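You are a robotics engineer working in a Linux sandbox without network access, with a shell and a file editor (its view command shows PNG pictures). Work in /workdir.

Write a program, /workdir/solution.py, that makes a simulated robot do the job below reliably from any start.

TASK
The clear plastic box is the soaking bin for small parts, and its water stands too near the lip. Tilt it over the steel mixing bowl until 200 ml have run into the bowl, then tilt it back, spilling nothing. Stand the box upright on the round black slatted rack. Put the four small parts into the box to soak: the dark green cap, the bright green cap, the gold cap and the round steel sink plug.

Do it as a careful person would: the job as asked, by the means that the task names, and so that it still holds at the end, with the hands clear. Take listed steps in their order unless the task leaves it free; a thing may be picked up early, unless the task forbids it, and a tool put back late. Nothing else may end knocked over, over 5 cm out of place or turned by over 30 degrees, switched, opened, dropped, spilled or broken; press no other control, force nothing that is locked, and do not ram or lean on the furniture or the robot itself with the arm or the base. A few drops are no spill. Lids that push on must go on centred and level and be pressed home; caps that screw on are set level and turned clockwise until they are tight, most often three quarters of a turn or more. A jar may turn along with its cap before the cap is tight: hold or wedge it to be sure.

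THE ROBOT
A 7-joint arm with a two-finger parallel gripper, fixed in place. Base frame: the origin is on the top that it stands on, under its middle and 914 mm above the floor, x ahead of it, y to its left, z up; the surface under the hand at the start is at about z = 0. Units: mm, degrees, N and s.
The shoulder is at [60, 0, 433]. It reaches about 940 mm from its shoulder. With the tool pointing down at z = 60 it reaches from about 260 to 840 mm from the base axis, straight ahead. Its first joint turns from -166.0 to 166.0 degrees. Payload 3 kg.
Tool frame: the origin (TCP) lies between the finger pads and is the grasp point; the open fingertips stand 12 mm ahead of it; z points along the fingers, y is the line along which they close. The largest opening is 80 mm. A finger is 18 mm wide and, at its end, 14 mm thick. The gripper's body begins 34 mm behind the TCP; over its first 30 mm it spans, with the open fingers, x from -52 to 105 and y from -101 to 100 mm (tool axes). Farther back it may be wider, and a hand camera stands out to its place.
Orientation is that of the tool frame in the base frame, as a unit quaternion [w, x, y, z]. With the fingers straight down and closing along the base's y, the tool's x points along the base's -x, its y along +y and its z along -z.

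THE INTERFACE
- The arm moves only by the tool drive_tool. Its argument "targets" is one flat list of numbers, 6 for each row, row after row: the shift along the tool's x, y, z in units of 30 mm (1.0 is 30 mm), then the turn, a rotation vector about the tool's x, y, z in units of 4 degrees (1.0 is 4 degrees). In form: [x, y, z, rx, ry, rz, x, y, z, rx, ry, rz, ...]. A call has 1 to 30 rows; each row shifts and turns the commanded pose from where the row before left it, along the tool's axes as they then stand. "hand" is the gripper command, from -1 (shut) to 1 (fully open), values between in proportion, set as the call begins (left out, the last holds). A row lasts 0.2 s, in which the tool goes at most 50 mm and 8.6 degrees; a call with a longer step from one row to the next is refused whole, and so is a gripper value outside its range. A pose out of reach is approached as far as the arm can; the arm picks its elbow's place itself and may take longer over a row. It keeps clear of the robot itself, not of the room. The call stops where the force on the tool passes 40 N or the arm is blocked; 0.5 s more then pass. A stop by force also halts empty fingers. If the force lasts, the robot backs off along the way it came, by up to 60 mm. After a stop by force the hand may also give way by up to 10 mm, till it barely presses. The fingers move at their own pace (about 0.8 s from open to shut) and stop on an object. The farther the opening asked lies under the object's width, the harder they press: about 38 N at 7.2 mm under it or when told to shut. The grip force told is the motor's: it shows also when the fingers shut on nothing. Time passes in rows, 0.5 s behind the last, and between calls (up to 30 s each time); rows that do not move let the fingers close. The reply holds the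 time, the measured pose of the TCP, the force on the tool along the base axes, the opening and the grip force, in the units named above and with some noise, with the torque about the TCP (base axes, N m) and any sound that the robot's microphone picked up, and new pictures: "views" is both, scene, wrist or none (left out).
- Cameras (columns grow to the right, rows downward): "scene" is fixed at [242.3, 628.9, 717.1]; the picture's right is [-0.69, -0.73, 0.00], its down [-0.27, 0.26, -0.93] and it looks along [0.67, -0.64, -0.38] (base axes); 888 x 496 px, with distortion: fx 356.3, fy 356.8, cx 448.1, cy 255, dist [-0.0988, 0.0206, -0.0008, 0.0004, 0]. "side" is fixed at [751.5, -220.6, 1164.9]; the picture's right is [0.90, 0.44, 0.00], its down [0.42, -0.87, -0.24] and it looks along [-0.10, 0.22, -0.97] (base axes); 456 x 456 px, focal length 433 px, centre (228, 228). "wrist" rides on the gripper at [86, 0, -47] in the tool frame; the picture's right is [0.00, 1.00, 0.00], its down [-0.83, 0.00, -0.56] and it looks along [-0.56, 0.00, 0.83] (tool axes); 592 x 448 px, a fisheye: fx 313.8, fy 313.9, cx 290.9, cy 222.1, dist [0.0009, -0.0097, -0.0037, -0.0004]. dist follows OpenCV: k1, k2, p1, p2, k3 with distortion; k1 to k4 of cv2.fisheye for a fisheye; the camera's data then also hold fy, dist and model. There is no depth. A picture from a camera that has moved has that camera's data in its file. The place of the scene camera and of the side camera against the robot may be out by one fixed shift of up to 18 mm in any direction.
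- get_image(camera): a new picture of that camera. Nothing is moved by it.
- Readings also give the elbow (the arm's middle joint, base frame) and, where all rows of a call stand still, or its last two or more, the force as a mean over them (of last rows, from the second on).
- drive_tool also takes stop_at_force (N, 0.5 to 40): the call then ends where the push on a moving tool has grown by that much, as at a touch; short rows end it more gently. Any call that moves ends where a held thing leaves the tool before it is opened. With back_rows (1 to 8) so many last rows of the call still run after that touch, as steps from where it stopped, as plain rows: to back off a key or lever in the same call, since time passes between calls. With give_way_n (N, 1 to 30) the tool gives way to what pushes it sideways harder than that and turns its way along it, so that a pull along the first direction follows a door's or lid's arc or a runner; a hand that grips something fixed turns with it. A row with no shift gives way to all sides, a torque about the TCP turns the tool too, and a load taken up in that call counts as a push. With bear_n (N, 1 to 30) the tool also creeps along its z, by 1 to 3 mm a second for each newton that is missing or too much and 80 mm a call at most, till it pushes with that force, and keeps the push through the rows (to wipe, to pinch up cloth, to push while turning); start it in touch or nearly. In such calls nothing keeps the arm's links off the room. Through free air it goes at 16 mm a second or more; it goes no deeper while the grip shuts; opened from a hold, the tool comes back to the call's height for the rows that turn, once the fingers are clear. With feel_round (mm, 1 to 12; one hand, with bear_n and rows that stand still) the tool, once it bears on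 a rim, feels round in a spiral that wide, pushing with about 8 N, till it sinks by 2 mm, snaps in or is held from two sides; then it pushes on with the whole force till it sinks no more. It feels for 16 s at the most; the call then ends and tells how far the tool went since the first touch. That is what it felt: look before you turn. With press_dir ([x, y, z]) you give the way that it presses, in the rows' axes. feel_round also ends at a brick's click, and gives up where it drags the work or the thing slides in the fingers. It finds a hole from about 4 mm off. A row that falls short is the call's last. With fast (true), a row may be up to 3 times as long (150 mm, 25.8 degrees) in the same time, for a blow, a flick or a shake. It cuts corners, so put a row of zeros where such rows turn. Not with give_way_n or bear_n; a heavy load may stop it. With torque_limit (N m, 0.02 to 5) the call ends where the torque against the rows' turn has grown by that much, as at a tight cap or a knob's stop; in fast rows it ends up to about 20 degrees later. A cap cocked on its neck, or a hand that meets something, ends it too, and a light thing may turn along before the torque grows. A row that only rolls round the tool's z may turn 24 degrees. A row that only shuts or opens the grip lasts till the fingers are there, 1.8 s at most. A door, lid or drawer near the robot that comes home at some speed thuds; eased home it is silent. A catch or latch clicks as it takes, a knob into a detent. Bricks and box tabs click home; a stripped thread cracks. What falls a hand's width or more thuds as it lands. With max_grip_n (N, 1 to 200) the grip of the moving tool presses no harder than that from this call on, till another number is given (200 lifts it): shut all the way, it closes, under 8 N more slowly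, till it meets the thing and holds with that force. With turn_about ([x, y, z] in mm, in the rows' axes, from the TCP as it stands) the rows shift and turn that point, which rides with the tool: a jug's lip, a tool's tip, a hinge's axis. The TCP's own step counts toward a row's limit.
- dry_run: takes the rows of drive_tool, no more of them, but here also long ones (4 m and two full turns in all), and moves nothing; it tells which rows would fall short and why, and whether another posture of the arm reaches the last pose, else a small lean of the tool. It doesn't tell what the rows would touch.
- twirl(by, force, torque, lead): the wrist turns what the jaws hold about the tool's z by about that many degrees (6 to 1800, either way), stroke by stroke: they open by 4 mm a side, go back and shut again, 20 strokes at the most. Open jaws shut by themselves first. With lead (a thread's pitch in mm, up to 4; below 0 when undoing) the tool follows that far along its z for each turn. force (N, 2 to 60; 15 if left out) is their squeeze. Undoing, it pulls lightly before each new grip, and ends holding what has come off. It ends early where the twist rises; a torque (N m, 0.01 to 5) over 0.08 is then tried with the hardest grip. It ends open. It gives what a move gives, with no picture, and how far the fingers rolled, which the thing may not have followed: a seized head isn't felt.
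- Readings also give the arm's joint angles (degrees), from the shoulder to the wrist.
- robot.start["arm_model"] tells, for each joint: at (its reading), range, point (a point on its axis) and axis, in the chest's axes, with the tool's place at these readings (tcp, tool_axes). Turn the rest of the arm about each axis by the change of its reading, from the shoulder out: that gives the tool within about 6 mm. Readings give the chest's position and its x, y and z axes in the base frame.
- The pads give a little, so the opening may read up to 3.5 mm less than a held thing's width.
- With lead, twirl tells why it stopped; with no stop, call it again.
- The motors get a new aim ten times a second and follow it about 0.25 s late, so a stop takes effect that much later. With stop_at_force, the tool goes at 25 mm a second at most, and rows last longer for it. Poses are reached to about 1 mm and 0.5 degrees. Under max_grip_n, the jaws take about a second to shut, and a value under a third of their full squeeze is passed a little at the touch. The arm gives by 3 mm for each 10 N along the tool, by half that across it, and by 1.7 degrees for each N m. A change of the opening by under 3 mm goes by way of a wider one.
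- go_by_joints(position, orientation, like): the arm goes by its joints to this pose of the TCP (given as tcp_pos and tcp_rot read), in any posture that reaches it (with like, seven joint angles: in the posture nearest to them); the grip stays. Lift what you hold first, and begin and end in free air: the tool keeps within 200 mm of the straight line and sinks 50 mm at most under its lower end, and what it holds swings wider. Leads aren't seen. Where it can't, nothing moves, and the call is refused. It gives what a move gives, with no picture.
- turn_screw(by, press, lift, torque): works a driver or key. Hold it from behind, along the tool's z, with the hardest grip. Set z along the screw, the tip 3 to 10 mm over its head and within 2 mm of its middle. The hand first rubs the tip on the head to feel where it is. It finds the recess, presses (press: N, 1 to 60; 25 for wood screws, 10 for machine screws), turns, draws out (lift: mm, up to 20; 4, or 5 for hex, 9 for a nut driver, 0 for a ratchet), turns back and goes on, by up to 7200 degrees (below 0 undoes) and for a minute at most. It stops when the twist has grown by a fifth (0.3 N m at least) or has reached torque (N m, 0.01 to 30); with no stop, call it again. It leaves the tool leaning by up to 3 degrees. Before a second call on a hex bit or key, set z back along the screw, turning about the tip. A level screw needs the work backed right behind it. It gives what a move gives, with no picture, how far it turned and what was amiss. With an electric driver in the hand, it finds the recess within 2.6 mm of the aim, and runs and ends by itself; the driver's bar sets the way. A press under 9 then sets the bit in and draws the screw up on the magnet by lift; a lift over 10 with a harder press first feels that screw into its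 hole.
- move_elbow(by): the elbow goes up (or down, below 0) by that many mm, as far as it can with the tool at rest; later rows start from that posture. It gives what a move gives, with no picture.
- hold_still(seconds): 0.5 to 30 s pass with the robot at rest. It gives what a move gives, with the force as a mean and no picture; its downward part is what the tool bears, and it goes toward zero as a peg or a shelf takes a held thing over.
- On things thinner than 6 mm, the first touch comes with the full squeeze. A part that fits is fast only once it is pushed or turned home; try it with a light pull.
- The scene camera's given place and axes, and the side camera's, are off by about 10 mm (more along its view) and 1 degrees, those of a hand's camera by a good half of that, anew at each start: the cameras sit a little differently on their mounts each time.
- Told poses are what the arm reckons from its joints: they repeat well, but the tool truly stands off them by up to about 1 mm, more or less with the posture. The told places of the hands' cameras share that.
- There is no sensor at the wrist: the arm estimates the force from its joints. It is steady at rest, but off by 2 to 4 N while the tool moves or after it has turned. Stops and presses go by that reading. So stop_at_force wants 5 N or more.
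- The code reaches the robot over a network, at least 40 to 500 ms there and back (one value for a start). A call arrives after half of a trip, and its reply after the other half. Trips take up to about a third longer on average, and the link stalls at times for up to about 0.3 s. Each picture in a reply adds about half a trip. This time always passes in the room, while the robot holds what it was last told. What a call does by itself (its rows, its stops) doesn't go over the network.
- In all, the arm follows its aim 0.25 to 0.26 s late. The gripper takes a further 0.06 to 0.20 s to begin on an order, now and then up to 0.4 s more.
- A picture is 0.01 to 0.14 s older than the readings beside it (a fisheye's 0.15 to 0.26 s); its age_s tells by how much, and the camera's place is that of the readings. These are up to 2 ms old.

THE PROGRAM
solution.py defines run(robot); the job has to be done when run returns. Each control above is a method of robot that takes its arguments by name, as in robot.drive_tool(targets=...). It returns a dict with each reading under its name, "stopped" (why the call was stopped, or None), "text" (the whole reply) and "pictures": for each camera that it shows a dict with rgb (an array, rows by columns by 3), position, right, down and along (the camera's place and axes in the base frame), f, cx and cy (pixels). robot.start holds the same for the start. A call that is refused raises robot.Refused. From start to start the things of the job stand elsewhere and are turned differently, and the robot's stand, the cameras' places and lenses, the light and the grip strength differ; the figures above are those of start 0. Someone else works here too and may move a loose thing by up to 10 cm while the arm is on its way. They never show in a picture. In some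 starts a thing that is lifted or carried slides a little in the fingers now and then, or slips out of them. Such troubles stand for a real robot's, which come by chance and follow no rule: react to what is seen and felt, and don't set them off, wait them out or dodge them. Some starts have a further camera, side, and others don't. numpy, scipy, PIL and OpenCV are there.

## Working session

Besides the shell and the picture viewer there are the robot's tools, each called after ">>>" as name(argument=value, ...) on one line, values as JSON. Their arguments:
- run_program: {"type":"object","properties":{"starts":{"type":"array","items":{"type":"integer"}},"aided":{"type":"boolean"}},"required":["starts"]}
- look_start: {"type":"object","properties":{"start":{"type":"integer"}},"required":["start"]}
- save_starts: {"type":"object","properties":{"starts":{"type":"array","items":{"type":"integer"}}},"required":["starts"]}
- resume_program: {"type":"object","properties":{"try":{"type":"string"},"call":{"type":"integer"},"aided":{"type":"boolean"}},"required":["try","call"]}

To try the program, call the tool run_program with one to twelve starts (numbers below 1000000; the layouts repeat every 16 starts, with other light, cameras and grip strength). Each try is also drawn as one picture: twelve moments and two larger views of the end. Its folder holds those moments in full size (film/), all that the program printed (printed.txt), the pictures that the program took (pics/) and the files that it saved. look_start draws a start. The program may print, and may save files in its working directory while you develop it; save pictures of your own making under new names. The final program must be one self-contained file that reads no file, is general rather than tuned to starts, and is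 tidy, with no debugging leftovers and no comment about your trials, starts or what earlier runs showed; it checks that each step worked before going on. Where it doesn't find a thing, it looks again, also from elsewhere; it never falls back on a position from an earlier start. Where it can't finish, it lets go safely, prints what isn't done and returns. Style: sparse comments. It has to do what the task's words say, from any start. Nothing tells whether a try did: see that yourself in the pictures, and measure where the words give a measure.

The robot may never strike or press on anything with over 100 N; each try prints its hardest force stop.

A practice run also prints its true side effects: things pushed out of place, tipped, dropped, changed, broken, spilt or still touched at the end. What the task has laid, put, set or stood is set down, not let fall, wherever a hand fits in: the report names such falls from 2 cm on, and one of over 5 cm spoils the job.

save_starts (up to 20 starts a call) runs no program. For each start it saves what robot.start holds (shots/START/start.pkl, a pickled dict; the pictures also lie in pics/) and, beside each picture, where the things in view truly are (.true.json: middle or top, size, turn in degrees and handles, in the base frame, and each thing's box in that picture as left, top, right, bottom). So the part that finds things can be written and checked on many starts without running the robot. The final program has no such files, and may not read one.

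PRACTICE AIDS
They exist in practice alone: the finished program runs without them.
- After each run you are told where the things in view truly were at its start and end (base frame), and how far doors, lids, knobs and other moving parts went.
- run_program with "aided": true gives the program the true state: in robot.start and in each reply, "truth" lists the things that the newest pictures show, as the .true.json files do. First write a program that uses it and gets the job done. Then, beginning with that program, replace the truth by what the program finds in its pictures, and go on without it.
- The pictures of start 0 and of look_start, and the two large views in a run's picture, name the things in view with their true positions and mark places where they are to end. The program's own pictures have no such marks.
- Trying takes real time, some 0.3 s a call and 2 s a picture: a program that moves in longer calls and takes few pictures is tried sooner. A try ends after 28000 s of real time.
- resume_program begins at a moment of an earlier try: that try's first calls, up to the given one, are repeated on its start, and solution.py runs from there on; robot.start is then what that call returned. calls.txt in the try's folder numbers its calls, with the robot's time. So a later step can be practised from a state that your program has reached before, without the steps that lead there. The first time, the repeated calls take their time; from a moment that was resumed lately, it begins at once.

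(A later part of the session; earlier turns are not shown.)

```bash
cd /workdir; wc -l src/*.py; cat mk.sh; cat src/a_head.py src/b_camera.py src/c_find.py
```

```text
   45 src/a_head.py
  139 src/b_camera.py
  179 src/c_find.py
  180 src/d_motion.py
   51 src/e_box.py
  433 src/f_job.py
 1027 total
cd /workdir; if [ "$1" = final ]; then cat src/*.py > solution.py; else cat src/*.py tap.py > solution.py; fi; python3 -m pyflakes solution.py 2>/dev/null | head; python3 -c "import ast;ast.parse(open('/workdir/solution.py').read())"
"""Pour 200 ml from the soaking box into the bowl, stand the box on the rack and put four small parts into it."""
import itertools
from contextlib import suppress
from dataclasses import dataclass
from functools import partial

import cv2
import numpy as np
from scipy import ndimage
from scipy.optimize import brentq, least_squares
from scipy.spatial.transform import Rotation


# ---------------------------------------------------------------- geometry

def turn(x=0.0, y=0.0, z=0.0):
    return Rotation.from_rotvec([x, y, z], degrees=True).as_matrix()


def rotvec(matrix):
    return Rotation.from_matrix(matrix).as_rotvec(degrees=True)


def wrap(angle, low=-180.0, period=360.0):
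    return (angle - low) % period + low


def at(point, z):
    return np.array([point[0], point[1], z], float)


def circle(n):
    a = np.arange(n) * 2 * np.pi / n
    return np.stack([np.cos(a), np.sin(a), np.zeros(n)], 1)


def grid(centre, half, step, z=0.0):
    ticks = np.arange(-half, half + step / 2, step)
    x, y = np.meshgrid(centre[0] + ticks, centre[1] + ticks)
    return np.dstack([x, y, np.full_like(x, z)])


def blur(image, sigma):
    return cv2.GaussianBlur(image, (0, 0), sigma)


# ---------------------------------------------------------------- wrist camera

def tones(rgb):
    """Logarithmic lightness, greenness and yellowness."""
    red, green, blue = np.moveaxis(np.log(rgb + 8), -1, 0)
    return np.dstack([np.log(rgb.mean(2) + 8), green - red, (red + green) / 2 - blue])


class View:
    """A wrist picture. `mount` is the shared correction of the camera's place and axes."""

    def __init__(self, picture, opening, mount, neutral=None):
        self.rgb = picture["rgb"].astype(np.float32)
        self.told_place = np.array(picture["position"], float)
        self.told_axes = np.array([picture["right"], picture["down"], picture["along"]], float).T
        self.focal = np.array([picture["f"], picture["fy"]])
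        self.middle = np.array([picture["cx"], picture["cy"]])
        self.dist = np.array(picture["dist"], float)
        self.mount = mount
        self.clear = self.unhidden(opening)
        self.tones = tones(self.rgb)
        self.neutral = self.counter_tone() if neutral is None else neutral
        self.tones -= self.neutral
        self.soft = blur(self.tones, 0.8)
        self.crisp = self.soft - blur(self.tones, 8.0)

    def pose(self, mount=None):
        mount = self.mount if mount is None else mount
        return self.told_place + self.told_axes @ mount[:3], self.told_axes @ turn(*mount[3:])

    def bend(self, angle):
        return angle * np.polyval([*self.dist[::-1], 1.0], angle * angle)

    def lens(self, local):
        radius = np.hypot(local[..., 0], local[..., 1]) + 1e-9
        angle = np.minimum(np.arctan2(radius, local[..., 2]), 1.4)
        return self.middle + self.focal * local[..., :2] * (self.bend(angle) / radius)[..., None]

    def project(self, points):
        place, axes = self.pose()
        return self.lens((points - place) @ axes)

    def hit(self, pixels, z=0.0, mount=None):
        flat = (np.asarray(pixels, float) - self.middle) / self.focal
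        radius = np.linalg.norm(flat, axis=-1, keepdims=True) + 1e-9
        angle = radius.copy()
        for _ in range(6):
            angle += radius - self.bend(angle)
        place, axes = self.pose(mount)
        rays = np.concatenate([flat / radius * np.sin(angle), np.cos(angle)], -1) @ axes.T
        return place + rays * ((z - place[2]) / np.minimum(rays[..., 2], -0.02))[..., None]

    def unhidden(self, opening):
        rows, columns = self.rgb.shape[:2]
        mask = np.zeros((rows, columns), np.uint8)
        cv2.circle(mask, tuple(int(v) for v in self.middle), int(1.01 * self.focal[0]), 1, -1)
        mask[:3] = mask[:, :3] = mask[:, -3:] = 0
        mask[int(0.87 * rows):] = 0
        for side in (-1, 1):
            corners = [(x, side * (opening / 2 + y), z) for x in (-13, 13)
                       for y, z in ((-4, 15), (18, 15), (-4, -34), (32, -34), (32, -20))]
            pixels = self.lens((np.array(corners) - CAMERA_PLACE) @ CAMERA_AXES)
            cv2.fillConvexPoly(mask, cv2.convexHull(pixels.astype(np.int32)), 0)
        return mask

    def hide(self, points):
        """Leave out what a held thing covers."""
        cv2.fillConvexPoly(self.clear, cv2.convexHull(self.project(points).astype(np.int32)), 0)
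        return self

    def counter_tone(self):
        """Tones of the speckled counter, which has more grain in all directions than anything else."""
        light = blur(self.tones[..., 0], 1.0)
        gx, gy = cv2.Sobel(light, -1, 1, 0), cv2.Sobel(light, -1, 0, 1)
        xx, yy, xy = (blur(np.clip(v, -0.3, 0.3), 6.0) for v in (gx * gx, gy * gy, gx * gy))
        grain = (xx + yy - np.hypot(xx - yy, 2 * xy)) * self.clear * (light > np.log(45))
        return np.median(self.tones[grain > np.percentile(grain, 90)], axis=0)

    def read(self, pixels, image):
        """Values of an image at pixels (rows x columns x 2), and which of these are in sight."""
        pixels = pixels.astype(np.float32)
        values = cv2.remap(image, pixels, None, cv2.INTER_LINEAR, borderMode=cv2.BORDER_REPLICATE)
        return values, cv2.remap(self.clear, pixels, None, cv2.INTER_NEAREST) > 0

    def sample(self, points, image=None):
        return self.read(self.project(points), self.rgb if image is None else image)


CAMERA_PLACE = np.array([86.0, 0.0, -47.0])
CAMERA_AXES = np.array([[0.0, -0.8268, -0.5625], [1.0, 0.0, 0.0], [0.0, -0.5625, 0.8268]])


def tie_points(first, second):
    """Pixels of the same spots of the counter's grain in two views."""
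    low, high = sorted((first, second), key=lambda v: v.told_place[2])
    step = float(np.clip(high.told_place[2] / 330, 0.7, 1.6))
    centre = (2 * low.hit(low.middle) + high.hit(high.middle)) / 3
    points = grid(centre, 260 * step, step)
    images, seen = [], np.ones(points.shape[:2], np.uint8)
    for view in (first, second):
        values, clear = view.sample(points)
        grey = np.log(values.mean(2) + 10)
        images.append(blur(grey, 1.0) - blur(grey, 6.0))
        seen &= clear
    half, reach = 16, int(22 / step)
    margin = half + reach
    seen = cv2.erode(seen, np.ones((2 * half + 1,) * 2, np.uint8))
    pairs = []
    for i, j in itertools.product(range(margin, len(points) - margin, 26), repeat=2):
        if not seen[i, j]:
            continue
        patch = images[0][i - half:i + half + 1, j - half:j + half + 1]
        field = images[1][i - margin:i + margin + 1, j - margin:j + margin + 1]
        match = cv2.matchTemplate(field, patch, cv2.TM_CCOEFF_NORMED)
        _, best, _, (u, v) = cv2.minMaxLoc(match)
        if best < 0.7 or not (0 < u < 2 * reach and 0 < v < 2 * reach):
            continue
        shift = [u - reach + vertex(match[v, u - 1:u + 2]), v - reach + vertex(match[v - 1:v + 2, u]), 0]
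        cv2.circle(match, (u, v), 5, 0, -1)
        if match.max() < best - 0.2:
            pairs.append((first.project(points[i, j]), second.project(points[i, j] + step * np.array(shift))))
    return first, second, np.array(pairs).reshape(-1, 2, 2), step


def vertex(three):
    return 0.5 * (three[0] - three[2]) / min(three[0] - 2 * three[1] + three[2], -1e-9)


def fit_mount(ties, guess):
    """The correction of the camera's mount that makes the views agree on the counter."""
    def misfit(mount):
        gaps = [(a.hit(pixels[:, 0], 0, mount) - b.hit(pixels[:, 1], 0, mount))[:, :2].ravel() / step
                for a, b, pixels, step in ties if len(pixels)]
        return np.concatenate(gaps + [mount / [10, 10, 10, 1, 1, 1]])

    rough = least_squares(misfit, guess, loss="soft_l1", f_scale=1.0).x
    return least_squares(misfit, rough, loss="cauchy", f_scale=0.7).x


# ---------------------------------------------------------------- finding things

def ramp(value, low, high):
    return np.clip((value - low) / (high - low), 0, 1)


def oval(length, width, squareness=2.0, n=72):
    rays = circle(n) * [length, width, 0]
    return rays / np.linalg.norm(rays[:, :2] / [length, width], squareness, axis=1, keepdims=True)


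def rounded(length, width, radius, n=72):
    a = np.linspace(0, np.pi / 2, 12)
    corner = np.stack([length - radius + radius * np.cos(a), width - radius + radius * np.sin(a)], 1)
    loop = np.vstack([corner, corner[::-1] * [-1, 1], -corner, corner[::-1] * [1, -1], corner[:1]])
    way = np.append(0, np.cumsum(np.linalg.norm(np.diff(loop, axis=0), axis=1)))
    marks = np.arange(n) * way[-1] / n
    return np.stack([np.interp(marks, way, loop[:, 0]), np.interp(marks, way, loop[:, 1]), np.zeros(n)], 1)


@dataclass(frozen=True, eq=False)
class Edge:
    """A level contour, its heights on the near and the far side, and the change of tones going in across it."""
    ring: np.ndarray
    near: float
    far: float
    step: tuple
    sharp: bool = False


@dataclass(frozen=True, eq=False)
class Kind:
    """A thing's size, its colour against the counter, its edges and the least score that they may have."""
    name: str
    radius: float
    height: float
    colour: callable
    edges: tuple
    least: float = 0.15
    round: bool = True


def cap(name, radius, height, colour, step):
    return Kind(name, radius, height, colour, (Edge(oval(radius, radius), 2.5, height - 0.5, step),))


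def greyish(light, green, yellow):
    return ramp(green, 0.025, 0.06) * ramp(yellow, -0.06, -0.11) * ramp(green, 0.26, 0.2)


def pale(light, green, yellow):
    return greyish(light, green, yellow) * ramp(light, -0.55, -0.3)


DARK_CAP = cap("dark green cap", 11.8, 16,
               lambda l, g, y: ramp(g, 0.1, 0.2) * ramp(g, 0.55, 0.42) * ramp(y, -0.28, -0.18), (0, 5, 0))
BRIGHT_CAP = cap("bright green cap", 15.2, 17, lambda l, g, y: ramp(g, 0.25, 0.4), (0, 3, 0))
GOLD_CAP = cap("gold cap", 15.4, 20, lambda l, g, y: ramp(y, 0.12, 0.3) * ramp(g, -0.3, -0.2), (0, 0, 3))
PLUG = Kind("sink plug", 33.1, 27, pale, (Edge(oval(33.1, 33.1), 3, 2.5, (-1, 14, -8), sharp=True),
                                          Edge(oval(27.7, 27.7), 6, 6, (5, 6, -5), sharp=True)), 0.22)
PARTS = (DARK_CAP, BRIGHT_CAP, GOLD_CAP, PLUG)
RACK = Kind("rack", 89.7, 18, lambda l, g, y: ramp(l, -0.25, -0.55) * ramp(y, 0.1, 0.02),
            (Edge(oval(89.7, 89.7), 11.5, 16, (-1.5, 3, -3)),), 0.35)
BOWL = Kind("mixing bowl", 129.8, 124, greyish, (Edge(oval(129.8, 129.8), 124, 123, (0, 7, -7)),), 0.4)
FULL_BOX = Kind("box", 81, 61, lambda l, g, y: pale(l, g, y) * ramp(g, 0.02, 0.11) * ramp(l, 0.5, 0.25),
                (Edge(oval(71.8, 37.7, 4), 35.1, 35.1, (-1.5, 12, -6)),), 0.55, round=False)
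RACKED_BOX = Kind("box on the rack", 81, 61, lambda l, g, y: ramp(g, 0.085, 0.125) * ramp(l, 0.5, 0.25),
                  (Edge(oval(68.6, 36, 4), 16, 16, (0, 12, -6)), Edge(rounded(81, 45, 24), 59, 59, (1.5, 10, -6))),
                  0.38, round=False)

# How the parts show against the water; of the plug only the knob stands out.
WET = {DARK_CAP: cap("wet cap", 11.8, 16, lambda l, g, y: ramp(g, 0.15, 0.2) * ramp(g, 0.5, 0.4), (0, 10, 5)),
       BRIGHT_CAP: BRIGHT_CAP,
       GOLD_CAP: GOLD_CAP,
       PLUG: Kind("knob", 10, 27, lambda l, g, y: ramp(g, 0.125, 0.075) * ramp(y, 0.12, 0.02),
                  (Edge(oval(10, 10), 18, 25, (-1, -15, 10)),))}


@dataclass
class Sighting:
    place: np.ndarray
    yaw: float = 0.0
    score: float = 0.0

    def pose(self):
        return self.place, turn(z=self.yaw)


def candidates(kind, views, centre, half, count=4):
    """Places where the colour fills the outline and stops at it, best first."""
    edge = kind.edges[0]
    length, width = edge.ring[:, :2].max(0)
    step = max(width / 9, 2.0)
    border = float(np.clip(width / 2, 10, 25))
    points = grid(centre, half + length + 2 * border, step, centre[2] + (edge.near + edge.far) / 2)
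    maps = []
    for view in views:
        colour, clear = view.sample(points, blur(kind.colour(*np.moveaxis(view.tones, -1, 0)), 1.0))
        distance = np.linalg.norm(points - view.told_place, axis=2)
        weight = (clear * (view.told_place[2] > 0.5 * distance) * 400 / np.maximum(distance, 250)).astype(np.float32)
        maps.append((colour * weight, weight))
    colour, weight = np.sum(maps, axis=0)
    yaws = [0] if kind.round else range(0, 180, 10)
    scores = []
    for yaw in yaws:
        inner, outer, far = (stamp(edge.ring * [1 + g / length, 1 + g / width, 1] @ turn(z=yaw).T,
                                   length + 2 * border, step) for g in (0, border / 3, border * 4 / 3))
        inside, ring = (cv2.filter2D(colour, -1, k / k.sum()) / (cv2.filter2D(weight, -1, k / k.sum()) + 0.03)
                        for k in (inner, far - outer))
        seen = cv2.filter2D((weight > 0).astype(np.float32), -1, inner / inner.sum())
        scores.append((inside - ring) * ramp(seen, 0.2, 0.6))
    best = np.max(scores, axis=0) * (np.abs(points[..., :2] - centre[:2]).max(2) <= half)
    peaks = np.argwhere((best == ndimage.maximum_filter(best, int(1.5 * length / step))) & (best > 0.15))
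    found = [Sighting(at(points[i, j], centre[2]), yaws[int(np.argmax([s[i, j] for s in scores]))], best[i, j])
             for i, j in peaks]
    return sorted(found, key=lambda s: -s.score)[:count]


def stamp(outline, half, step):
    n = int(half / step) + 1
    image = np.zeros((2 * n + 1,) * 2, np.float32)
    return cv2.fillConvexPoly(image, np.round(16 * (outline[:, :2] / step + n)).astype(np.int32), 1, shift=4)


def tangents(loops):
    return np.roll(loops, -1, -2) - np.roll(loops, 1, -2)


def edge_strength(view, loops, step, gap, sharp=False):
    """For loops that run anticlockwise from above: the edge's strength summed where in sight, and that share."""
    pixels = view.project(loops)
    along = tangents(pixels)
    outward = along[..., ::-1] * [-1, 1] / (np.linalg.norm(along, axis=-1, keepdims=True) + 1e-9)
    image = (view.crisp if sharp else view.soft) @ np.float32(step)
    (inside, clear), (outside, also_clear) = (view.read(pixels + g * outward, image) for g in (-gap, gap))
    clear &= also_clear
    return (np.tanh(inside - outside) * clear).mean(-1), clear.mean(-1)


def edge_score(kind, views, poses, gap):
    """How well the kind's edges show at poses given as rows of x, y, z and yaw."""
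    total = np.zeros((2, len(poses)))
    spin = Rotation.from_euler("z", poses[:, 3:], degrees=True).as_matrix().transpose(0, 2, 1)
    for edge, view in itertools.product(kind.edges, views):
        loops = edge.ring @ spin + poses[:, None, :3]
        along, sight = tangents(loops), view.told_place - loops
        loops[..., 2] += np.where(along[..., 0] * sight[..., 1] < along[..., 1] * sight[..., 0], edge.near, edge.far)
        total += edge_strength(view, loops, edge.step, gap, edge.sharp)
    return total[0] / np.maximum(total[1], len(kind.edges) * (0.1 if kind is BOWL else 0.35))


def search(score, start, spans):
    """The best of ever finer grids round the start, and its score."""
    for ticks, shrink, gap in (11, 1, 3.0), (7, 0.3, 2.0), (5, 0.08, 1.5), (5, 0.025, 1.5):
        steps = [np.linspace(-span, span, ticks) * shrink if span else [0] for span in spans]
        trials = start + np.array(list(itertools.product(*steps)))
        scores = score(trials, gap)
        start = trials[np.argmax(scores)]
    return start, scores.max()


def refine(kind, views, guess):
    views = [view for view in views if view.sample(guess.place + kind.edges[0].ring[None])[1].mean() > 0.05]
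    span = min(0.7 * kind.radius, 20)
    pose, score = search(lambda poses, gap: edge_score(kind, views, poses, gap),
                         np.append(guess.place, guess.yaw), (span, span, 0, 0 if kind.round else 18))
    return Sighting(pose[:3], pose[3], score)


def sightings(kind, views, centre, half):
    """Candidates whose edges bear them out, best first."""
    found = []
    for guess in candidates(kind, views, centre, half):
        refined = refine(kind, views, guess)
        if refined.score >= kind.least:
            found.append(Sighting(refined.place, refined.yaw, refined.score * guess.score))
    return sorted(found, key=lambda s: -s.score)
```

```bash
cd /workdir; cat src/d_motion.py src/e_box.py
```

```text
# ---------------------------------------------------------------- moving

SHOULDER = np.array([60.0, 0.0, 433.0])
DOWN = np.diag([-1.0, 1.0, -1.0])
YAW_RANGE = (-110.0, 200.0)     # of the hand against its bearing
SPAN = 712.0                    # from shoulder to wrist
FOLDED = (172.0, -29.0)         # elbow and wrist


class NotDone(Exception):
    pass


class Slipped(NotDone):
    pass


def bearing(point):
    return np.degrees(np.arctan2(point[1], point[0] - SHOULDER[0]))


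def apart(first, second):
    return np.hypot(first[0] - second[0], first[1] - second[1])


def polar(azimuth, radius, z):
    return at(SHOULDER, z) + turn(z=azimuth)[:, 0] * radius


def pointing(yaw, lean=0.0):
    return turn(z=yaw) @ turn(y=-lean) @ DOWN


def coordinates(place, axes):
    """Bearing, radius, height, yaw against the bearing and the two angles of lean."""
    azimuth = bearing(place)
    local = turn(z=-azimuth) @ axes @ DOWN
    lean = np.cross([0, 0, 1], local[:, 2])
    lean *= np.degrees(np.arccos(min(local[2, 2], 1.0))) / max(np.linalg.norm(lean), 1e-9)
    yaw = wrap(rotvec(turn(*-lean) @ local)[2], np.mean(YAW_RANGE) - 180)
    return np.array([azimuth, apart(place, SHOULDER), place[2], yaw, lean[0], lean[1]])


def pose_at(azimuth, radius, z, yaw, lean_x, lean_y):
    return polar(azimuth, radius, z), turn(z=azimuth) @ turn(lean_x, lean_y) @ pointing(yaw)


def wrist_span(place, axes):
    hub = (place - SHOULDER) @ axes - [0, 0, 207]
    return np.hypot(np.hypot(hub[0], hub[1]) - 88, hub[2])


def posture(place, axes):
    """Rough joint angles with the elbow on top."""
    outward = turn(z=bearing(place))[:, 0]
    lean = np.arctan2(-axes[:, 2] @ outward, -axes[2, 2])
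    ahead = apart(place, SHOULDER) + 207 * np.sin(lean) - 88 * np.cos(lean)
    above = place[2] - SHOULDER[2] + 207 * np.cos(lean) + 88 * np.sin(lean)
    upper, fore, span = 326.6, 392.8, np.clip(np.hypot(ahead, above), 70, 719)
    shoulder = np.degrees(np.arctan2(ahead, above) - np.arccos((upper**2 + span**2 - fore**2) / (2 * upper * span))) - 14.6
    elbow = 206.8 - np.degrees(np.arccos((upper**2 + fore**2 - span**2) / (2 * upper * fore)))
    wrist = 180 - shoulder - elbow + np.degrees(lean)
    return np.array([bearing(place), shoulder, 0, elbow, 0, wrist, -coordinates(place, axes)[3]])


def cramp(place, axes):
    """Degrees by which the elbow or the wrist would fold too far."""
    joints = posture(place, axes)
    return max(joints[3] - FOLDED[0], FOLDED[1] - joints[5])


def stretch(place, axes):
    return wrist_span(place, axes) - SPAN


def within_reach(place, axes):
    """The pose, leant about the TCP by as little as the arm needs."""
    for excess, lean in ((cramp, 40), (stretch, -40)):
        if excess(place, axes) > 0:
            most = turn(z=bearing(place))[:, 1] * lean
            if excess(place, turn(*most) @ axes) < 0:
                most *= brentq(lambda share: excess(place, turn(*share * most) @ axes), 0, 1, xtol=1e-3)
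            return place, turn(*most) @ axes
    return place, axes


def paced(path, speed, spin):
    """Poses along path(0..1), in pieces that fit a call and start and end softly. Speeds are per row."""
    marks = np.linspace(0, 1, 61)
    poses = [path(mark) for mark in marks]
    steps = [max(np.linalg.norm(b[0] - a[0]) / speed, np.linalg.norm(rotvec(a[1].T @ b[1])) / spin, 1e-6)
             for a, b in zip(poses, poses[1:])]
    way = np.append(0, np.cumsum(steps))
    count = int(way[-1] // 24) + 1
    rows = np.arange(1, int(np.ceil(way[-1] / count)) + 4)
    pace = np.cumsum(np.minimum(np.minimum(rows, rows[::-1]), 4))
    return [[path(mark) for mark in np.interp((piece + pace / pace[-1]) * way[-1] / count, way, marks)]
            for piece in range(count)]


class Arm:
    def __init__(self, robot):
        self.robot = robot
        self.read(robot.start)

    def read(self, reply):
        self.place = np.array(reply["tcp_pos"], float)
        self.axes = Rotation.from_quat(np.roll(reply["tcp_rot"], -1)).as_matrix()
        self.opening = reply["grip_width"]
        self.stopped = reply["stopped"]

    def rows(self, poses):
        poses = [(self.place, self.axes), *poses]
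        return [float(value) for (place, axes), (to, onto) in zip(poses, poses[1:])
                for value in (*(to - place) @ axes / 30, *rotvec(axes.T @ onto) / 4)]

    def follow(self, path, speed=40.0, spin=7.0, **options):
        """Tells whether the end of the path was reached."""
        for poses in paced(path, speed, spin):
            self.read(self.robot.drive_tool(targets=self.rows(poses), **options))
            if self.stopped or np.linalg.norm(self.place - poses[-1][0]) > 8:
                return False
        return True

    def go(self, place, axes=None, **options):
        start = coordinates(self.place, self.axes)
        end = coordinates(*within_reach(place, self.axes if axes is None else axes))
        return self.follow(lambda t: within_reach(*pose_at(*start + t * (end - start))), **options)

    def swing(self, place, axes):
        """Goes through free air by the joints, which puts the elbow back on top."""
        place, axes = within_reach(place, axes)
        try:
            self.read(self.robot.go_by_joints(position=place.tolist(), like=posture(place, axes).tolist(),
                                              orientation=np.roll(Rotation.from_matrix(axes).as_quat(), 1).tolist()))
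        except self.robot.Refused:
            return self.go(place, axes)
        return not self.stopped

    def feel(self, place, axes=None, force=8.0, speed=5.0):
        return self.go(place, axes, speed=speed, stop_at_force=force)

    def rise(self, z, **options):
        return self.place[2] > z - 5 or self.go(at(self.place, z), **options)

    def grip(self, opening):
        self.read(self.robot.drive_tool(targets=[0.0] * 30, hand=float(np.clip(opening / 40 - 1, -1, 1))))

    def wait(self, seconds):
        self.read(self.robot.hold_still(seconds=seconds))

    def picture(self):
        self.read(reply := self.robot.drive_tool(targets=[0.0] * 6, views="wrist"))
        return reply["pictures"]["wrist"]


# ---------------------------------------------------------------- keeping clear

def clearance(place, axes, opening, obstacles):
    """Room round the hand, and round its way in along its fingers."""
    points = (obstacles - place) @ axes
    x, y, z = points[:, 0], np.abs(points[:, 1]), points[:, 2]
    body = np.max([np.abs(x) - 52, y - 101, z + 34], axis=0)
    camera = np.max([np.abs(x - 55) - 50, y - 45, z + 34], axis=0)
    fingers = np.max([np.abs(x) - 9, y - opening / 2 - np.interp(z, [-22, -4], [26, 15]), z - 12], axis=0)
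    lowest = place[2] + min(axes[2] @ [u, v, -34] for u in (-52, 105) for v in (-101, 101))
    return min(body.min(), camera.min(), fingers.min(), lowest)


def ease_of(place, axes, opening, obstacles, enough=25.0):
    """How well a pose suits the arm; below zero it is a squeeze."""
    _, _, _, yaw, *lean = coordinates(place, axes)
    overdrawn = max(YAW_RANGE[0] - yaw, yaw - YAW_RANGE[1], cramp(place, axes), stretch(place, axes), 0)
    room = min(clearance(place, axes, opening, obstacles), enough)
    return room - 3 * overdrawn - 0.4 * np.linalg.norm(lean) - 0.01 * abs(yaw - 30)


STAND = np.vstack([np.linspace([155, -195, z], [155, 195, z], 27) for z in (75, 102)]
                  + [90 * circle(24) + at(SHOULDER, z) for z in (150, 210)])

# ---------------------------------------------------------------- the box and its water

FLOOR = 4.0
RIM_HEIGHT = 59.0
FULL = 35.1                     # the water's level at first
LIP = np.array([-78.0, 0.0, RIM_HEIGHT])


def inner_half_sizes(z):
    return np.interp(z, [FLOOR, 16, FULL, 61], [66, 68.6, 71.8, 74.2]), 37.7 + 0.088 * (z - FULL)


def waterline(level, n=72):
    return oval(*inner_half_sizes(level), 4, n) + [0, 0, level]


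def water_below(x, z, tilt=0.0):
    """Millilitres that the box holds below a level surface through this point of its long section."""
    xs, zs = np.meshgrid(np.arange(-74.9, 75, 0.2), np.arange(FLOOR + 0.1, 61, 0.2))
    length, width = inner_half_sizes(zs)
    breadth = 2 * width * np.maximum(1 - (xs / length) ** 4, 0) ** 0.25
    height = (xs - x) * np.sin(np.radians(tilt)) + (zs - z) * np.cos(np.radians(tilt))
    return (breadth * ramp(height, 0.1, -0.1)).sum() * 0.04 / 1000


def poured_at(level):
    return water_below(0, FULL) - water_below(0, level)


def tilt_for(millilitres):
    return brentq(lambda tilt: water_below(0, FULL) - water_below(-74.2, 60.5, tilt) - millilitres, 10, 80, xtol=0.05)


def level_in(view, place, axes):
    """The water's level in the box at this pose, or None if it does not show."""
    levels = np.arange(FLOOR + 3, FULL + 5, 0.2)
    loops = place + np.array([waterline(level, 144) for level in levels]) @ axes.T
    strength, share = edge_strength(view, loops, (0, 15, -3), 2.0)
    scores = strength / np.maximum(share, 0.2)
    return levels[np.argmax(scores)] + 0.6 if scores.max() > 0.2 else None


def in_box(point, box):
    return (np.abs((point - box[0]) @ box[1])[:2] < inner_half_sizes(RIM_HEIGHT)).all()


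RIM = rounded(81, 45, 24, 144) + [0, 0, RIM_HEIGHT]
MOUTH = waterline(RIM_HEIGHT, 144) * [1, 0.97, 1]
SHELL = np.vstack([RIM[::2], waterline(30, 36) * [1.04, 1.08, 1], waterline(0, 36) * [1.08, 1.08, 1]])
```

```bash
cd /workdir; cat src/f_job.py
```

```text
# ---------------------------------------------------------------- the job

POUR_ML = 200.0
TRAVEL = 175.0                  # height of the TCP between things
CARRY = 150.0                   # height of the box's foot on its way
PINCH = np.array([0.0, 39.5, 46.5]), turn(x=-5) @ DOWN      # the tool on the box's long wall, in the box's frame
WORKSPACE = np.array([550.0, 100.0, 0.0]), 650.0            # middle and half width


@dataclass(frozen=True)
class Handling:
    """A part's width and height where it is gripped, its spot in the box and the hand's yaw against the box."""
    width: float
    height: float
    spot: tuple
    yaw: float = 90.0


HANDLING = {DARK_CAP: Handling(24, 20, (-45, 1), 0), BRIGHT_CAP: Handling(31, 21, (-21, -17)),
            GOLD_CAP: Handling(32, 22, (-19, 17)), PLUG: Handling(20, 26, (29.5, 0))}


def hand_on(box):
    """The tool's pose that holds the box at this pose."""
    return box[0] + box[1] @ PINCH[0], box[1] @ PINCH[1]


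def pour_pose(lip, yaw, tilt, lift=0.0):
    axes = turn(z=yaw) @ turn(y=-tilt)
    below = ((SHELL - LIP) @ axes.T)[:, 2].min()
    return hand_on((at(lip, BOWL.height + 17 + lift - below) - axes @ LIP, axes))


def pour_plan(bowl):
    """The lip's place over the bowl, as near its middle as the arm reaches, and the box's yaw."""
    azimuth, radius = bearing(bowl), apart(bowl, SHOULDER)
    for short in range(10, 101, 3):
        lip = polar(azimuth, radius - short, 0) + turn(z=azimuth)[:, 1] * 15
        if all(stretch(*pour_pose(lip, azimuth + 80, tilt)) < -3 for tilt in (0, 25, 50)):
            return lip, azimuth + 80
    raise NotDone("the mixing bowl is out of reach")


class Job:
    def __init__(self, robot):
        self.arm = Arm(robot)
        self.mount = np.zeros(6)
        self.ties = []
        self.neutral = None
        self.seen = {}
        self.held = None
        self.home = None        # the tool's pose where it took what it holds

    # ---- moving

    def check(self, arrived):
        if self.held and self.arm.opening < (1 if self.held is FULL_BOX else 8):
            kind, self.held = self.held, None
            self.seen[kind] = Sighting(at(self.arm.place, 0))
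            raise Slipped(f"the {kind.name} slipped out of the fingers")
        if not arrived:
            raise NotDone(f"the arm was held up ({self.arm.stopped or 'out of reach'})")

    def move(self, place, axes=None, **options):
        if self.held is FULL_BOX:
            options = dict(speed=28, spin=5) | options
        self.check(self.arm.go(place, axes, **options))

    def travel(self, place, axes):
        if self.held is FULL_BOX:
            self.check(self.arm.rise(CARRY + PINCH[0][2] - 10, speed=20))
            self.move(place, axes)
        else:
            self.check(self.arm.rise(TRAVEL))
            self.check(self.arm.swing(place, axes))

    def held_box(self):
        axes = self.arm.axes @ PINCH[1].T
        return self.arm.place - axes @ PINCH[0], axes

    def let_go(self, by):
        self.arm.grip(self.arm.opening + by)
        self.held = None
        self.move(self.arm.place + [0, 0, 50], speed=12)
        self.check(self.arm.rise(TRAVEL))

    # ---- looking

    def view(self, past_box=True):
        view = View(self.arm.picture(), self.arm.opening, self.mount, self.neutral)
        if past_box and self.held is FULL_BOX:
            place, axes = self.held_box()
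            view.hide(place + SHELL @ axes.T)
        return view

    def calibrate(self, pairs):
        self.ties += [tie_points(*pair) for pair in pairs]
        self.mount[:] = fit_mount(self.ties, self.mount)

    def survey(self, azimuths=(-40, 0, 40), radius=480, z=430):
        views = []
        for azimuth in azimuths if bearing(self.arm.place) < 0 else azimuths[::-1]:
            self.travel(polar(azimuth, radius, z), pointing(azimuth, -15))
            views.append(self.view())
        return views

    def look_at(self, place, z, side=0):
        """A view of this place with the TCP at height z; each side gives another."""
        azimuth, radius = bearing(place), apart(place, SHOULDER)
        if self.held is FULL_BOX:
            spins = [turn(z=azimuth + yaw) for yaw in (90, 45, 135, 0, -45, -85)]
            poses = [hand_on((at(place, z - 50) - spin @ [30, 170, 0], spin)) for spin in spins]
            poses = [pose for pose in poses if stretch(*pose) < -3 and apart(pose[0], SHOULDER) > 300]
            if not poses:
                raise NotDone("there is nowhere to look from")
            self.travel(*poses[side % len(poses)])
        else:
            stand = np.clip(radius - 30, 330, 700)
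            lean = np.clip(np.degrees(np.arctan2(radius - stand + 86, z + 47)) - 20, -20, 0)
            yaw = (0, 100, -70, 50, 150)[side % 5]
            self.travel(polar(azimuth, stand, z), turn(z=azimuth) @ turn(y=-lean) @ pointing(yaw))
        return self.view()

    def spot(self, kind, views, near, half, sure=0.3):
        """Notes and returns the best sighting in these views, if there is a good one."""
        for found in sightings(kind, views, at(near, RACK.height * (kind is RACKED_BOX)), half):
            if kind in PARTS and apart(found.place, self.seen[BOWL].place) < 110:
                continue
            if found.score >= sure:
                if kind in PARTS and apart(found.place, self.seen[RACK].place) < RACK.radius:
                    found.place[2] = RACK.height
                found.yaw = wrap(found.yaw, self.seen.get(kind, found).yaw - 90, 180)
                self.seen[kind] = found
                return found

    def guesses(self, kind):
        if kind in self.seen:
            yield self.seen[kind].place
        if self.held is FULL_BOX:
            for shift in 80 * circle(3):
                yield self.seen[kind].place + shift
        else:
            for where in ((-40, 0, 40), 480, 430), ((-55, -20, 20, 60), 600, 380), ((-70, -25, 25, 70), 340, 380):
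                yield from (found.place for found in sightings(kind, self.survey(*where), *WORKSPACE)[:3])

    def find(self, kind, side=0):
        """Looks where the thing was, then further afield; what is doubtful from one side must show from two."""
        for count, guess in enumerate(self.guesses(kind)):
            views = []
            for sure in (0.3, 0.08 + 0.3 * kind.least):
                views.append(self.look_at(guess, 340 if kind is BOWL else 260, side + 2 * count + len(views)))
                if found := self.spot(kind, views, guess, 170, sure):
                    for other in PARTS:
                        if other is not kind and other in self.seen:
                            self.spot(other, views, self.seen[other].place, 110)
                    return found
        raise NotDone(f"the {kind.name} was not found")

    def confirm(self, kind):
        """Whether a new view shows the thing about where it was; its place is then brought up to date."""
        found = refine(kind, [self.view()], self.seen[kind])
        if found.score >= kind.least:
            self.seen[kind] = found
        return found.score >= kind.least

    def meet(self, kind, go):
        """Goes to a thing until it is seen to be still there."""
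        steady = False
        for side in range(5):
            before = self.seen[kind].place
            go()
            if steady or self.confirm(kind) and apart(self.seen[kind].place, before) < 12:
                return
            steady = apart(self.find(kind, side).place, before) < 8
        raise NotDone(f"the {kind.name} does not stay in place")

    def close_in(self, kind, pose, opening, distances):
        """Brings the open fingers round a thing, looking again on the way. Tells whether they got there."""
        place, axes = pose()
        self.travel(at(place - 160 * axes[:, 2], place[2] + 160), axes)
        for distance in distances:
            self.move(place - distance * axes[:, 2], axes, hand=opening / 40 - 1)
            if not self.confirm(kind):
                break
            place, axes = pose()
        else:
            self.move(place - 35 * axes[:, 2], axes)
            if self.arm.feel(place, axes):
                return True
        self.move(place - 140 * axes[:, 2], axes, speed=25)
        return False

    def get_bearings(self):
        start = View(self.arm.robot.start["pictures"]["wrist"], self.arm.opening, self.mount)
        views = self.survey()
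        self.neutral = np.median([view.neutral for view in views], axis=0)
        self.calibrate([(start, view) for view in views] + list(zip(views, views[1:])))
        for kind in (FULL_BOX, BOWL, RACK, *PARTS):
            for found in sightings(kind, [start] + views, *WORKSPACE)[:1]:
                self.seen[kind] = found
        for kind in BOWL, RACK, FULL_BOX:
            self.find(kind)
        place = self.seen[FULL_BOX].place
        close = [self.look_at(place, 190, side) for side in (0, 1)]
        nearest = min(views, key=lambda view: apart(view.told_place, place))
        self.calibrate([close, (close[0], nearest), (close[1], nearest)])
        self.spot(FULL_BOX, close, place, 170)

    def obstacles(self, but=(), box=None):
        points = [STAND]
        for kind, found in self.seen.items():
            if kind.round and kind not in but:
                ring = circle(int(kind.radius / 2) + 8)
                rings = {BOWL: [(131, 126), (115, 70)], PLUG: [(34, 8), (10, 28)]}.get(kind)
                points += [found.place + radius * ring + [0, 0, z]
                           for radius, z in rings or [(kind.radius + 1, kind.height + 2)]]
        if box:
            points.append(box[0] + SHELL @ box[1].T + [0, 0, 2])
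        return np.vstack(points)

    # ---- the box

    def take_box(self):
        for attempt in range(6):
            found = self.find(FULL_BOX, attempt) if attempt else self.seen[FULL_BOX]
            sides = [Sighting(found.place, found.yaw + flip) for flip in (0, 180)]
            self.seen[FULL_BOX] = max(sides, key=lambda side: ease_of(*hand_on(side.pose()), 36, self.obstacles()))
            if not self.close_in(FULL_BOX, lambda: hand_on(self.seen[FULL_BOX].pose()), 36, (105, 40)):
                continue
            self.arm.grip(0)
            if not 1 < self.arm.opening < 6:
                self.let_go(30)
                continue
            self.held, self.home = FULL_BOX, (self.arm.place, self.arm.axes)
            try:
                return self.move(self.arm.place + [0, 0, CARRY], speed=20)
            except Slipped:
                pass
        raise NotDone("the box could not be picked up")

    def tilt(self, plan, start, end):
        """Turns the box about its lip, slowly where water runs."""
        stages = [(start, end)] if end < start else [(start, 15), (15, 32), (32, end)]
        for a, b in stages:
            spin = 0.6 if 15 <= a < b else 2
            self.check(self.arm.follow(lambda t: pour_pose(*plan, a + t * (b - a)), spin=spin))

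    def pour(self):
        self.meet(BOWL, lambda: self.travel(*pour_pose(*pour_plan(self.seen[BOWL].place), 0, lift=40)))
        plan = pour_plan(self.seen[BOWL].place)
        self.move(*pour_pose(*plan, 0))
        tilt = tilt_for(POUR_ML)
        for _ in range(3):
            self.tilt(plan, 0, tilt)
            self.arm.wait(6)
            self.tilt(plan, tilt, 0)
            self.arm.wait(2)
            level = level_in(self.view(past_box=False), *self.held_box())
            if level is None or poured_at(level) > POUR_ML - 18:
                return
            tilt += min(tilt_for(POUR_ML) - tilt_for(max(poured_at(level), 50)), 10)
        raise NotDone(f"only about {poured_at(level):.0f} ml were poured")

    def stand_plan(self):
        """The box's pose on the rack that leaves the most room for the rest of the job."""
        rack = self.seen[RACK].place
        near = [kind for kind in PARTS if kind in self.seen and apart(self.seen[kind].place, rack) < 240]

        def room(box):
            eases = [ease_of(*hand_on(box), 30, self.obstacles([RACK]))]
            eases += [self.drop_pose(kind, box)[0] for kind in PARTS]
            eases += [self.pick_pose(kind, box)[0] for kind in near]
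            return min(eases) + 0.1 * sum(eases)

        azimuth, radius = bearing(rack), apart(rack, SHOULDER)
        place = polar(azimuth, np.clip(235, radius, radius + 15), RACK.height)
        return max(((place, turn(z=azimuth + yaw)) for yaw in range(-105, 200, 15)), key=room)

    def hover_over_rack(self):
        place, axes = hand_on(self.stand_plan())
        self.travel(place + [0, 0, CARRY - 40], axes)
        self.move(place + [0, 0, 35], axes, speed=20)

    def stand_box(self):
        for attempt in range(4):
            self.find(RACK, attempt)
            self.meet(RACK, self.hover_over_rack)
            place = at(self.arm.place, RACK.height + PINCH[0][2])
            if self.arm.feel(place + [0, 0, 14]):
                self.arm.feel(place - [0, 0, 6], force=5, speed=1)
            self.check(True)
            foot, axes = self.held_box()
            if self.arm.stopped and foot[2] < RACK.height + 16:
                del self.seen[FULL_BOX]
                self.seen[RACKED_BOX] = Sighting(at(foot, RACK.height), rotvec(axes)[2])
                self.let_go(23)
                if not self.confirm(RACKED_BOX):
                    self.find(RACKED_BOX)
                return
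        raise NotDone("the box found no footing on the rack")

    # ---- the parts

    def pick_pose(self, kind, box, shunned=()):
        """The roomiest way to a part, unlike those that have failed, and its ease."""
        handling = HANDLING[kind]
        place = self.seen[kind].place + [0, 0, handling.height]
        obstacles = self.obstacles([kind, RACK] if self.seen[kind].place[2] else [kind], box)
        obstacles = np.vstack([obstacles[np.linalg.norm(obstacles - place, axis=1) < 260], STAND[:1]])
        poses = [within_reach(place, pointing(bearing(place) + yaw, lean))
                 for yaw in range(-105, 200, 15) for lean in (0, -10, 10, -20, 20, -30, 30)]
        eases = [ease_of(*pose, handling.width + 24, obstacles)
                 - sum(10 * (pose[1][:, 1] @ axes[:, 1]) ** 2 for axes in shunned) for pose in poses]
        return max(zip(eases, poses), key=lambda option: option[0])

    def drop_pose(self, kind, box, below=None):
        """As deep in the box as the opening hand fits, and its ease. `below` is the part in the tool's frame."""
        handling = HANDLING[kind]
        below = np.array([0, 0, handling.height - kind.height / 2]) if below is None else below
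        rim = box[0] + np.vstack([RIM, MOUTH]) @ box[1].T + [0, 0, 2]
        spot = box[0] + box[1] @ [*handling.spot, 0]
        obstacles = self.obstacles([RACK, *PARTS])
        options = []
        for yaw in rotvec(box[1])[2] + handling.yaw + np.array([0, 180]):
            axes = within_reach(spot + [0, 0, 45], pointing(yaw))[1]
            for z in range(int(FLOOR + handling.height + 2), 76):
                place = at(spot - axes @ below, spot[2] + z)
                if clearance(place, axes, handling.width + 12, rim) > 2:
                    break
            options.append((ease_of(place, axes, 0, obstacles) - 0.5 * (z - 45), (place, axes)))
        return max(options, key=lambda option: option[0])

    def pick(self, kind, shunned):
        """Tells whether the part is in the fingers."""
        handling = HANDLING[kind]
        axes = self.pick_pose(kind, self.seen[RACKED_BOX].pose(), shunned)[1][1]
        opening = handling.width + 24
        if self.close_in(kind, lambda: (self.seen[kind].place + [0, 0, handling.height], axes), opening, (130, 50)):
            self.arm.grip(0)
            if 10 < self.arm.opening < handling.width + 8:
                self.held, self.home = kind, (self.arm.place, axes)
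                self.move(self.arm.place - 150 * axes[:, 2], speed=25)
                return True
            self.let_go(20)
        shunned.append(axes)
        return False

    def put_in(self, kind):
        below = [0, 0, kind.height / 2 - HANDLING[kind].height] @ self.home[1]

        def pose(z=None):
            box = self.seen[RACKED_BOX].pose()
            place, axes = self.drop_pose(kind, box, below)[1]
            return place if z is None else at(place - 0.4 * HANDLING[kind].spot[1] * box[1][:, 1], z), axes

        for _ in range(3):
            self.meet(RACKED_BOX, lambda: self.travel(*pose(TRAVEL)))
            self.move(*pose(TRAVEL))
            self.move(*pose(118))
            self.arm.feel(*pose(), force=6)
            self.check(True)
            if not self.arm.stopped or self.arm.place[2] < RACK.height + RIM_HEIGHT + 8:
                return self.let_go(5)
        raise NotDone(f"the {kind.name} would not go into the box")

    def soaks(self, kind, view):
        box = self.seen[RACKED_BOX].pose()
        return any(found.score > 0.12 and in_box(found.place, box)
                   for found in sightings(WET[kind], [view], box[0] + [0, 0, FLOOR], 75))

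    def seen_soaking(self, kind):
        place = self.seen[RACKED_BOX].place
        return any(self.soaks(kind, self.look_at(place, 200, side)) for side in range(3))

    def soak(self, kind):
        shunned = []
        for attempt in range(10):
            if in_box(self.find(kind, attempt).place, self.seen[RACKED_BOX].pose()):
                break
            try:
                if not self.pick(kind, shunned):
                    continue
                self.put_in(kind)
                if self.soaks(kind, self.view()) or self.seen_soaking(kind):
                    break
            except Slipped:
                if apart(self.arm.place, self.seen[RACKED_BOX].place) < 130 and self.seen_soaking(kind):
                    break
        else:
            raise NotDone(f"the {kind.name} could not be picked up")
        del self.seen[kind]

    # ---- all in order

    def give_back(self):
        """Sets down what is held where it was taken, and leaves the hand clear."""
        if self.held:
            place, axes = self.home
            self.travel(place + [0, 0, CARRY], axes)
            self.move(place + [0, 0, 40], axes, speed=20)
            self.arm.feel(place - [0, 0, 1], axes, force=5, speed=2)
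            self.let_go(20)
        self.arm.rise(TRAVEL + 50)

    def attempt(self, steps, what):
        try:
            for step in steps:
                step()
            return True
        except (NotDone, self.arm.robot.Refused) as why:
            print(f"Not done: {what}, as {why}.")
        with suppress(NotDone, self.arm.robot.Refused):
            self.give_back()
        return False

    def run(self):
        if not (self.attempt([self.get_bearings, self.take_box, self.pour], "the pour and all after it")
                and self.attempt([self.stand_box], "standing the box on the rack and filling it")):
            return
        for kind in PARTS:
            self.attempt([partial(self.soak, kind)], f"soaking the {kind.name}")
        self.attempt([self.last_look], "the last check")

    def last_look(self):
        self.meet(RACKED_BOX, lambda: None)
        if apart(self.seen[RACKED_BOX].place, self.seen[RACK].place) > 40:
            raise NotDone("the box no longer stands on the middle of the rack")
        self.give_back()


def run(robot):
    Job(robot).run()
```

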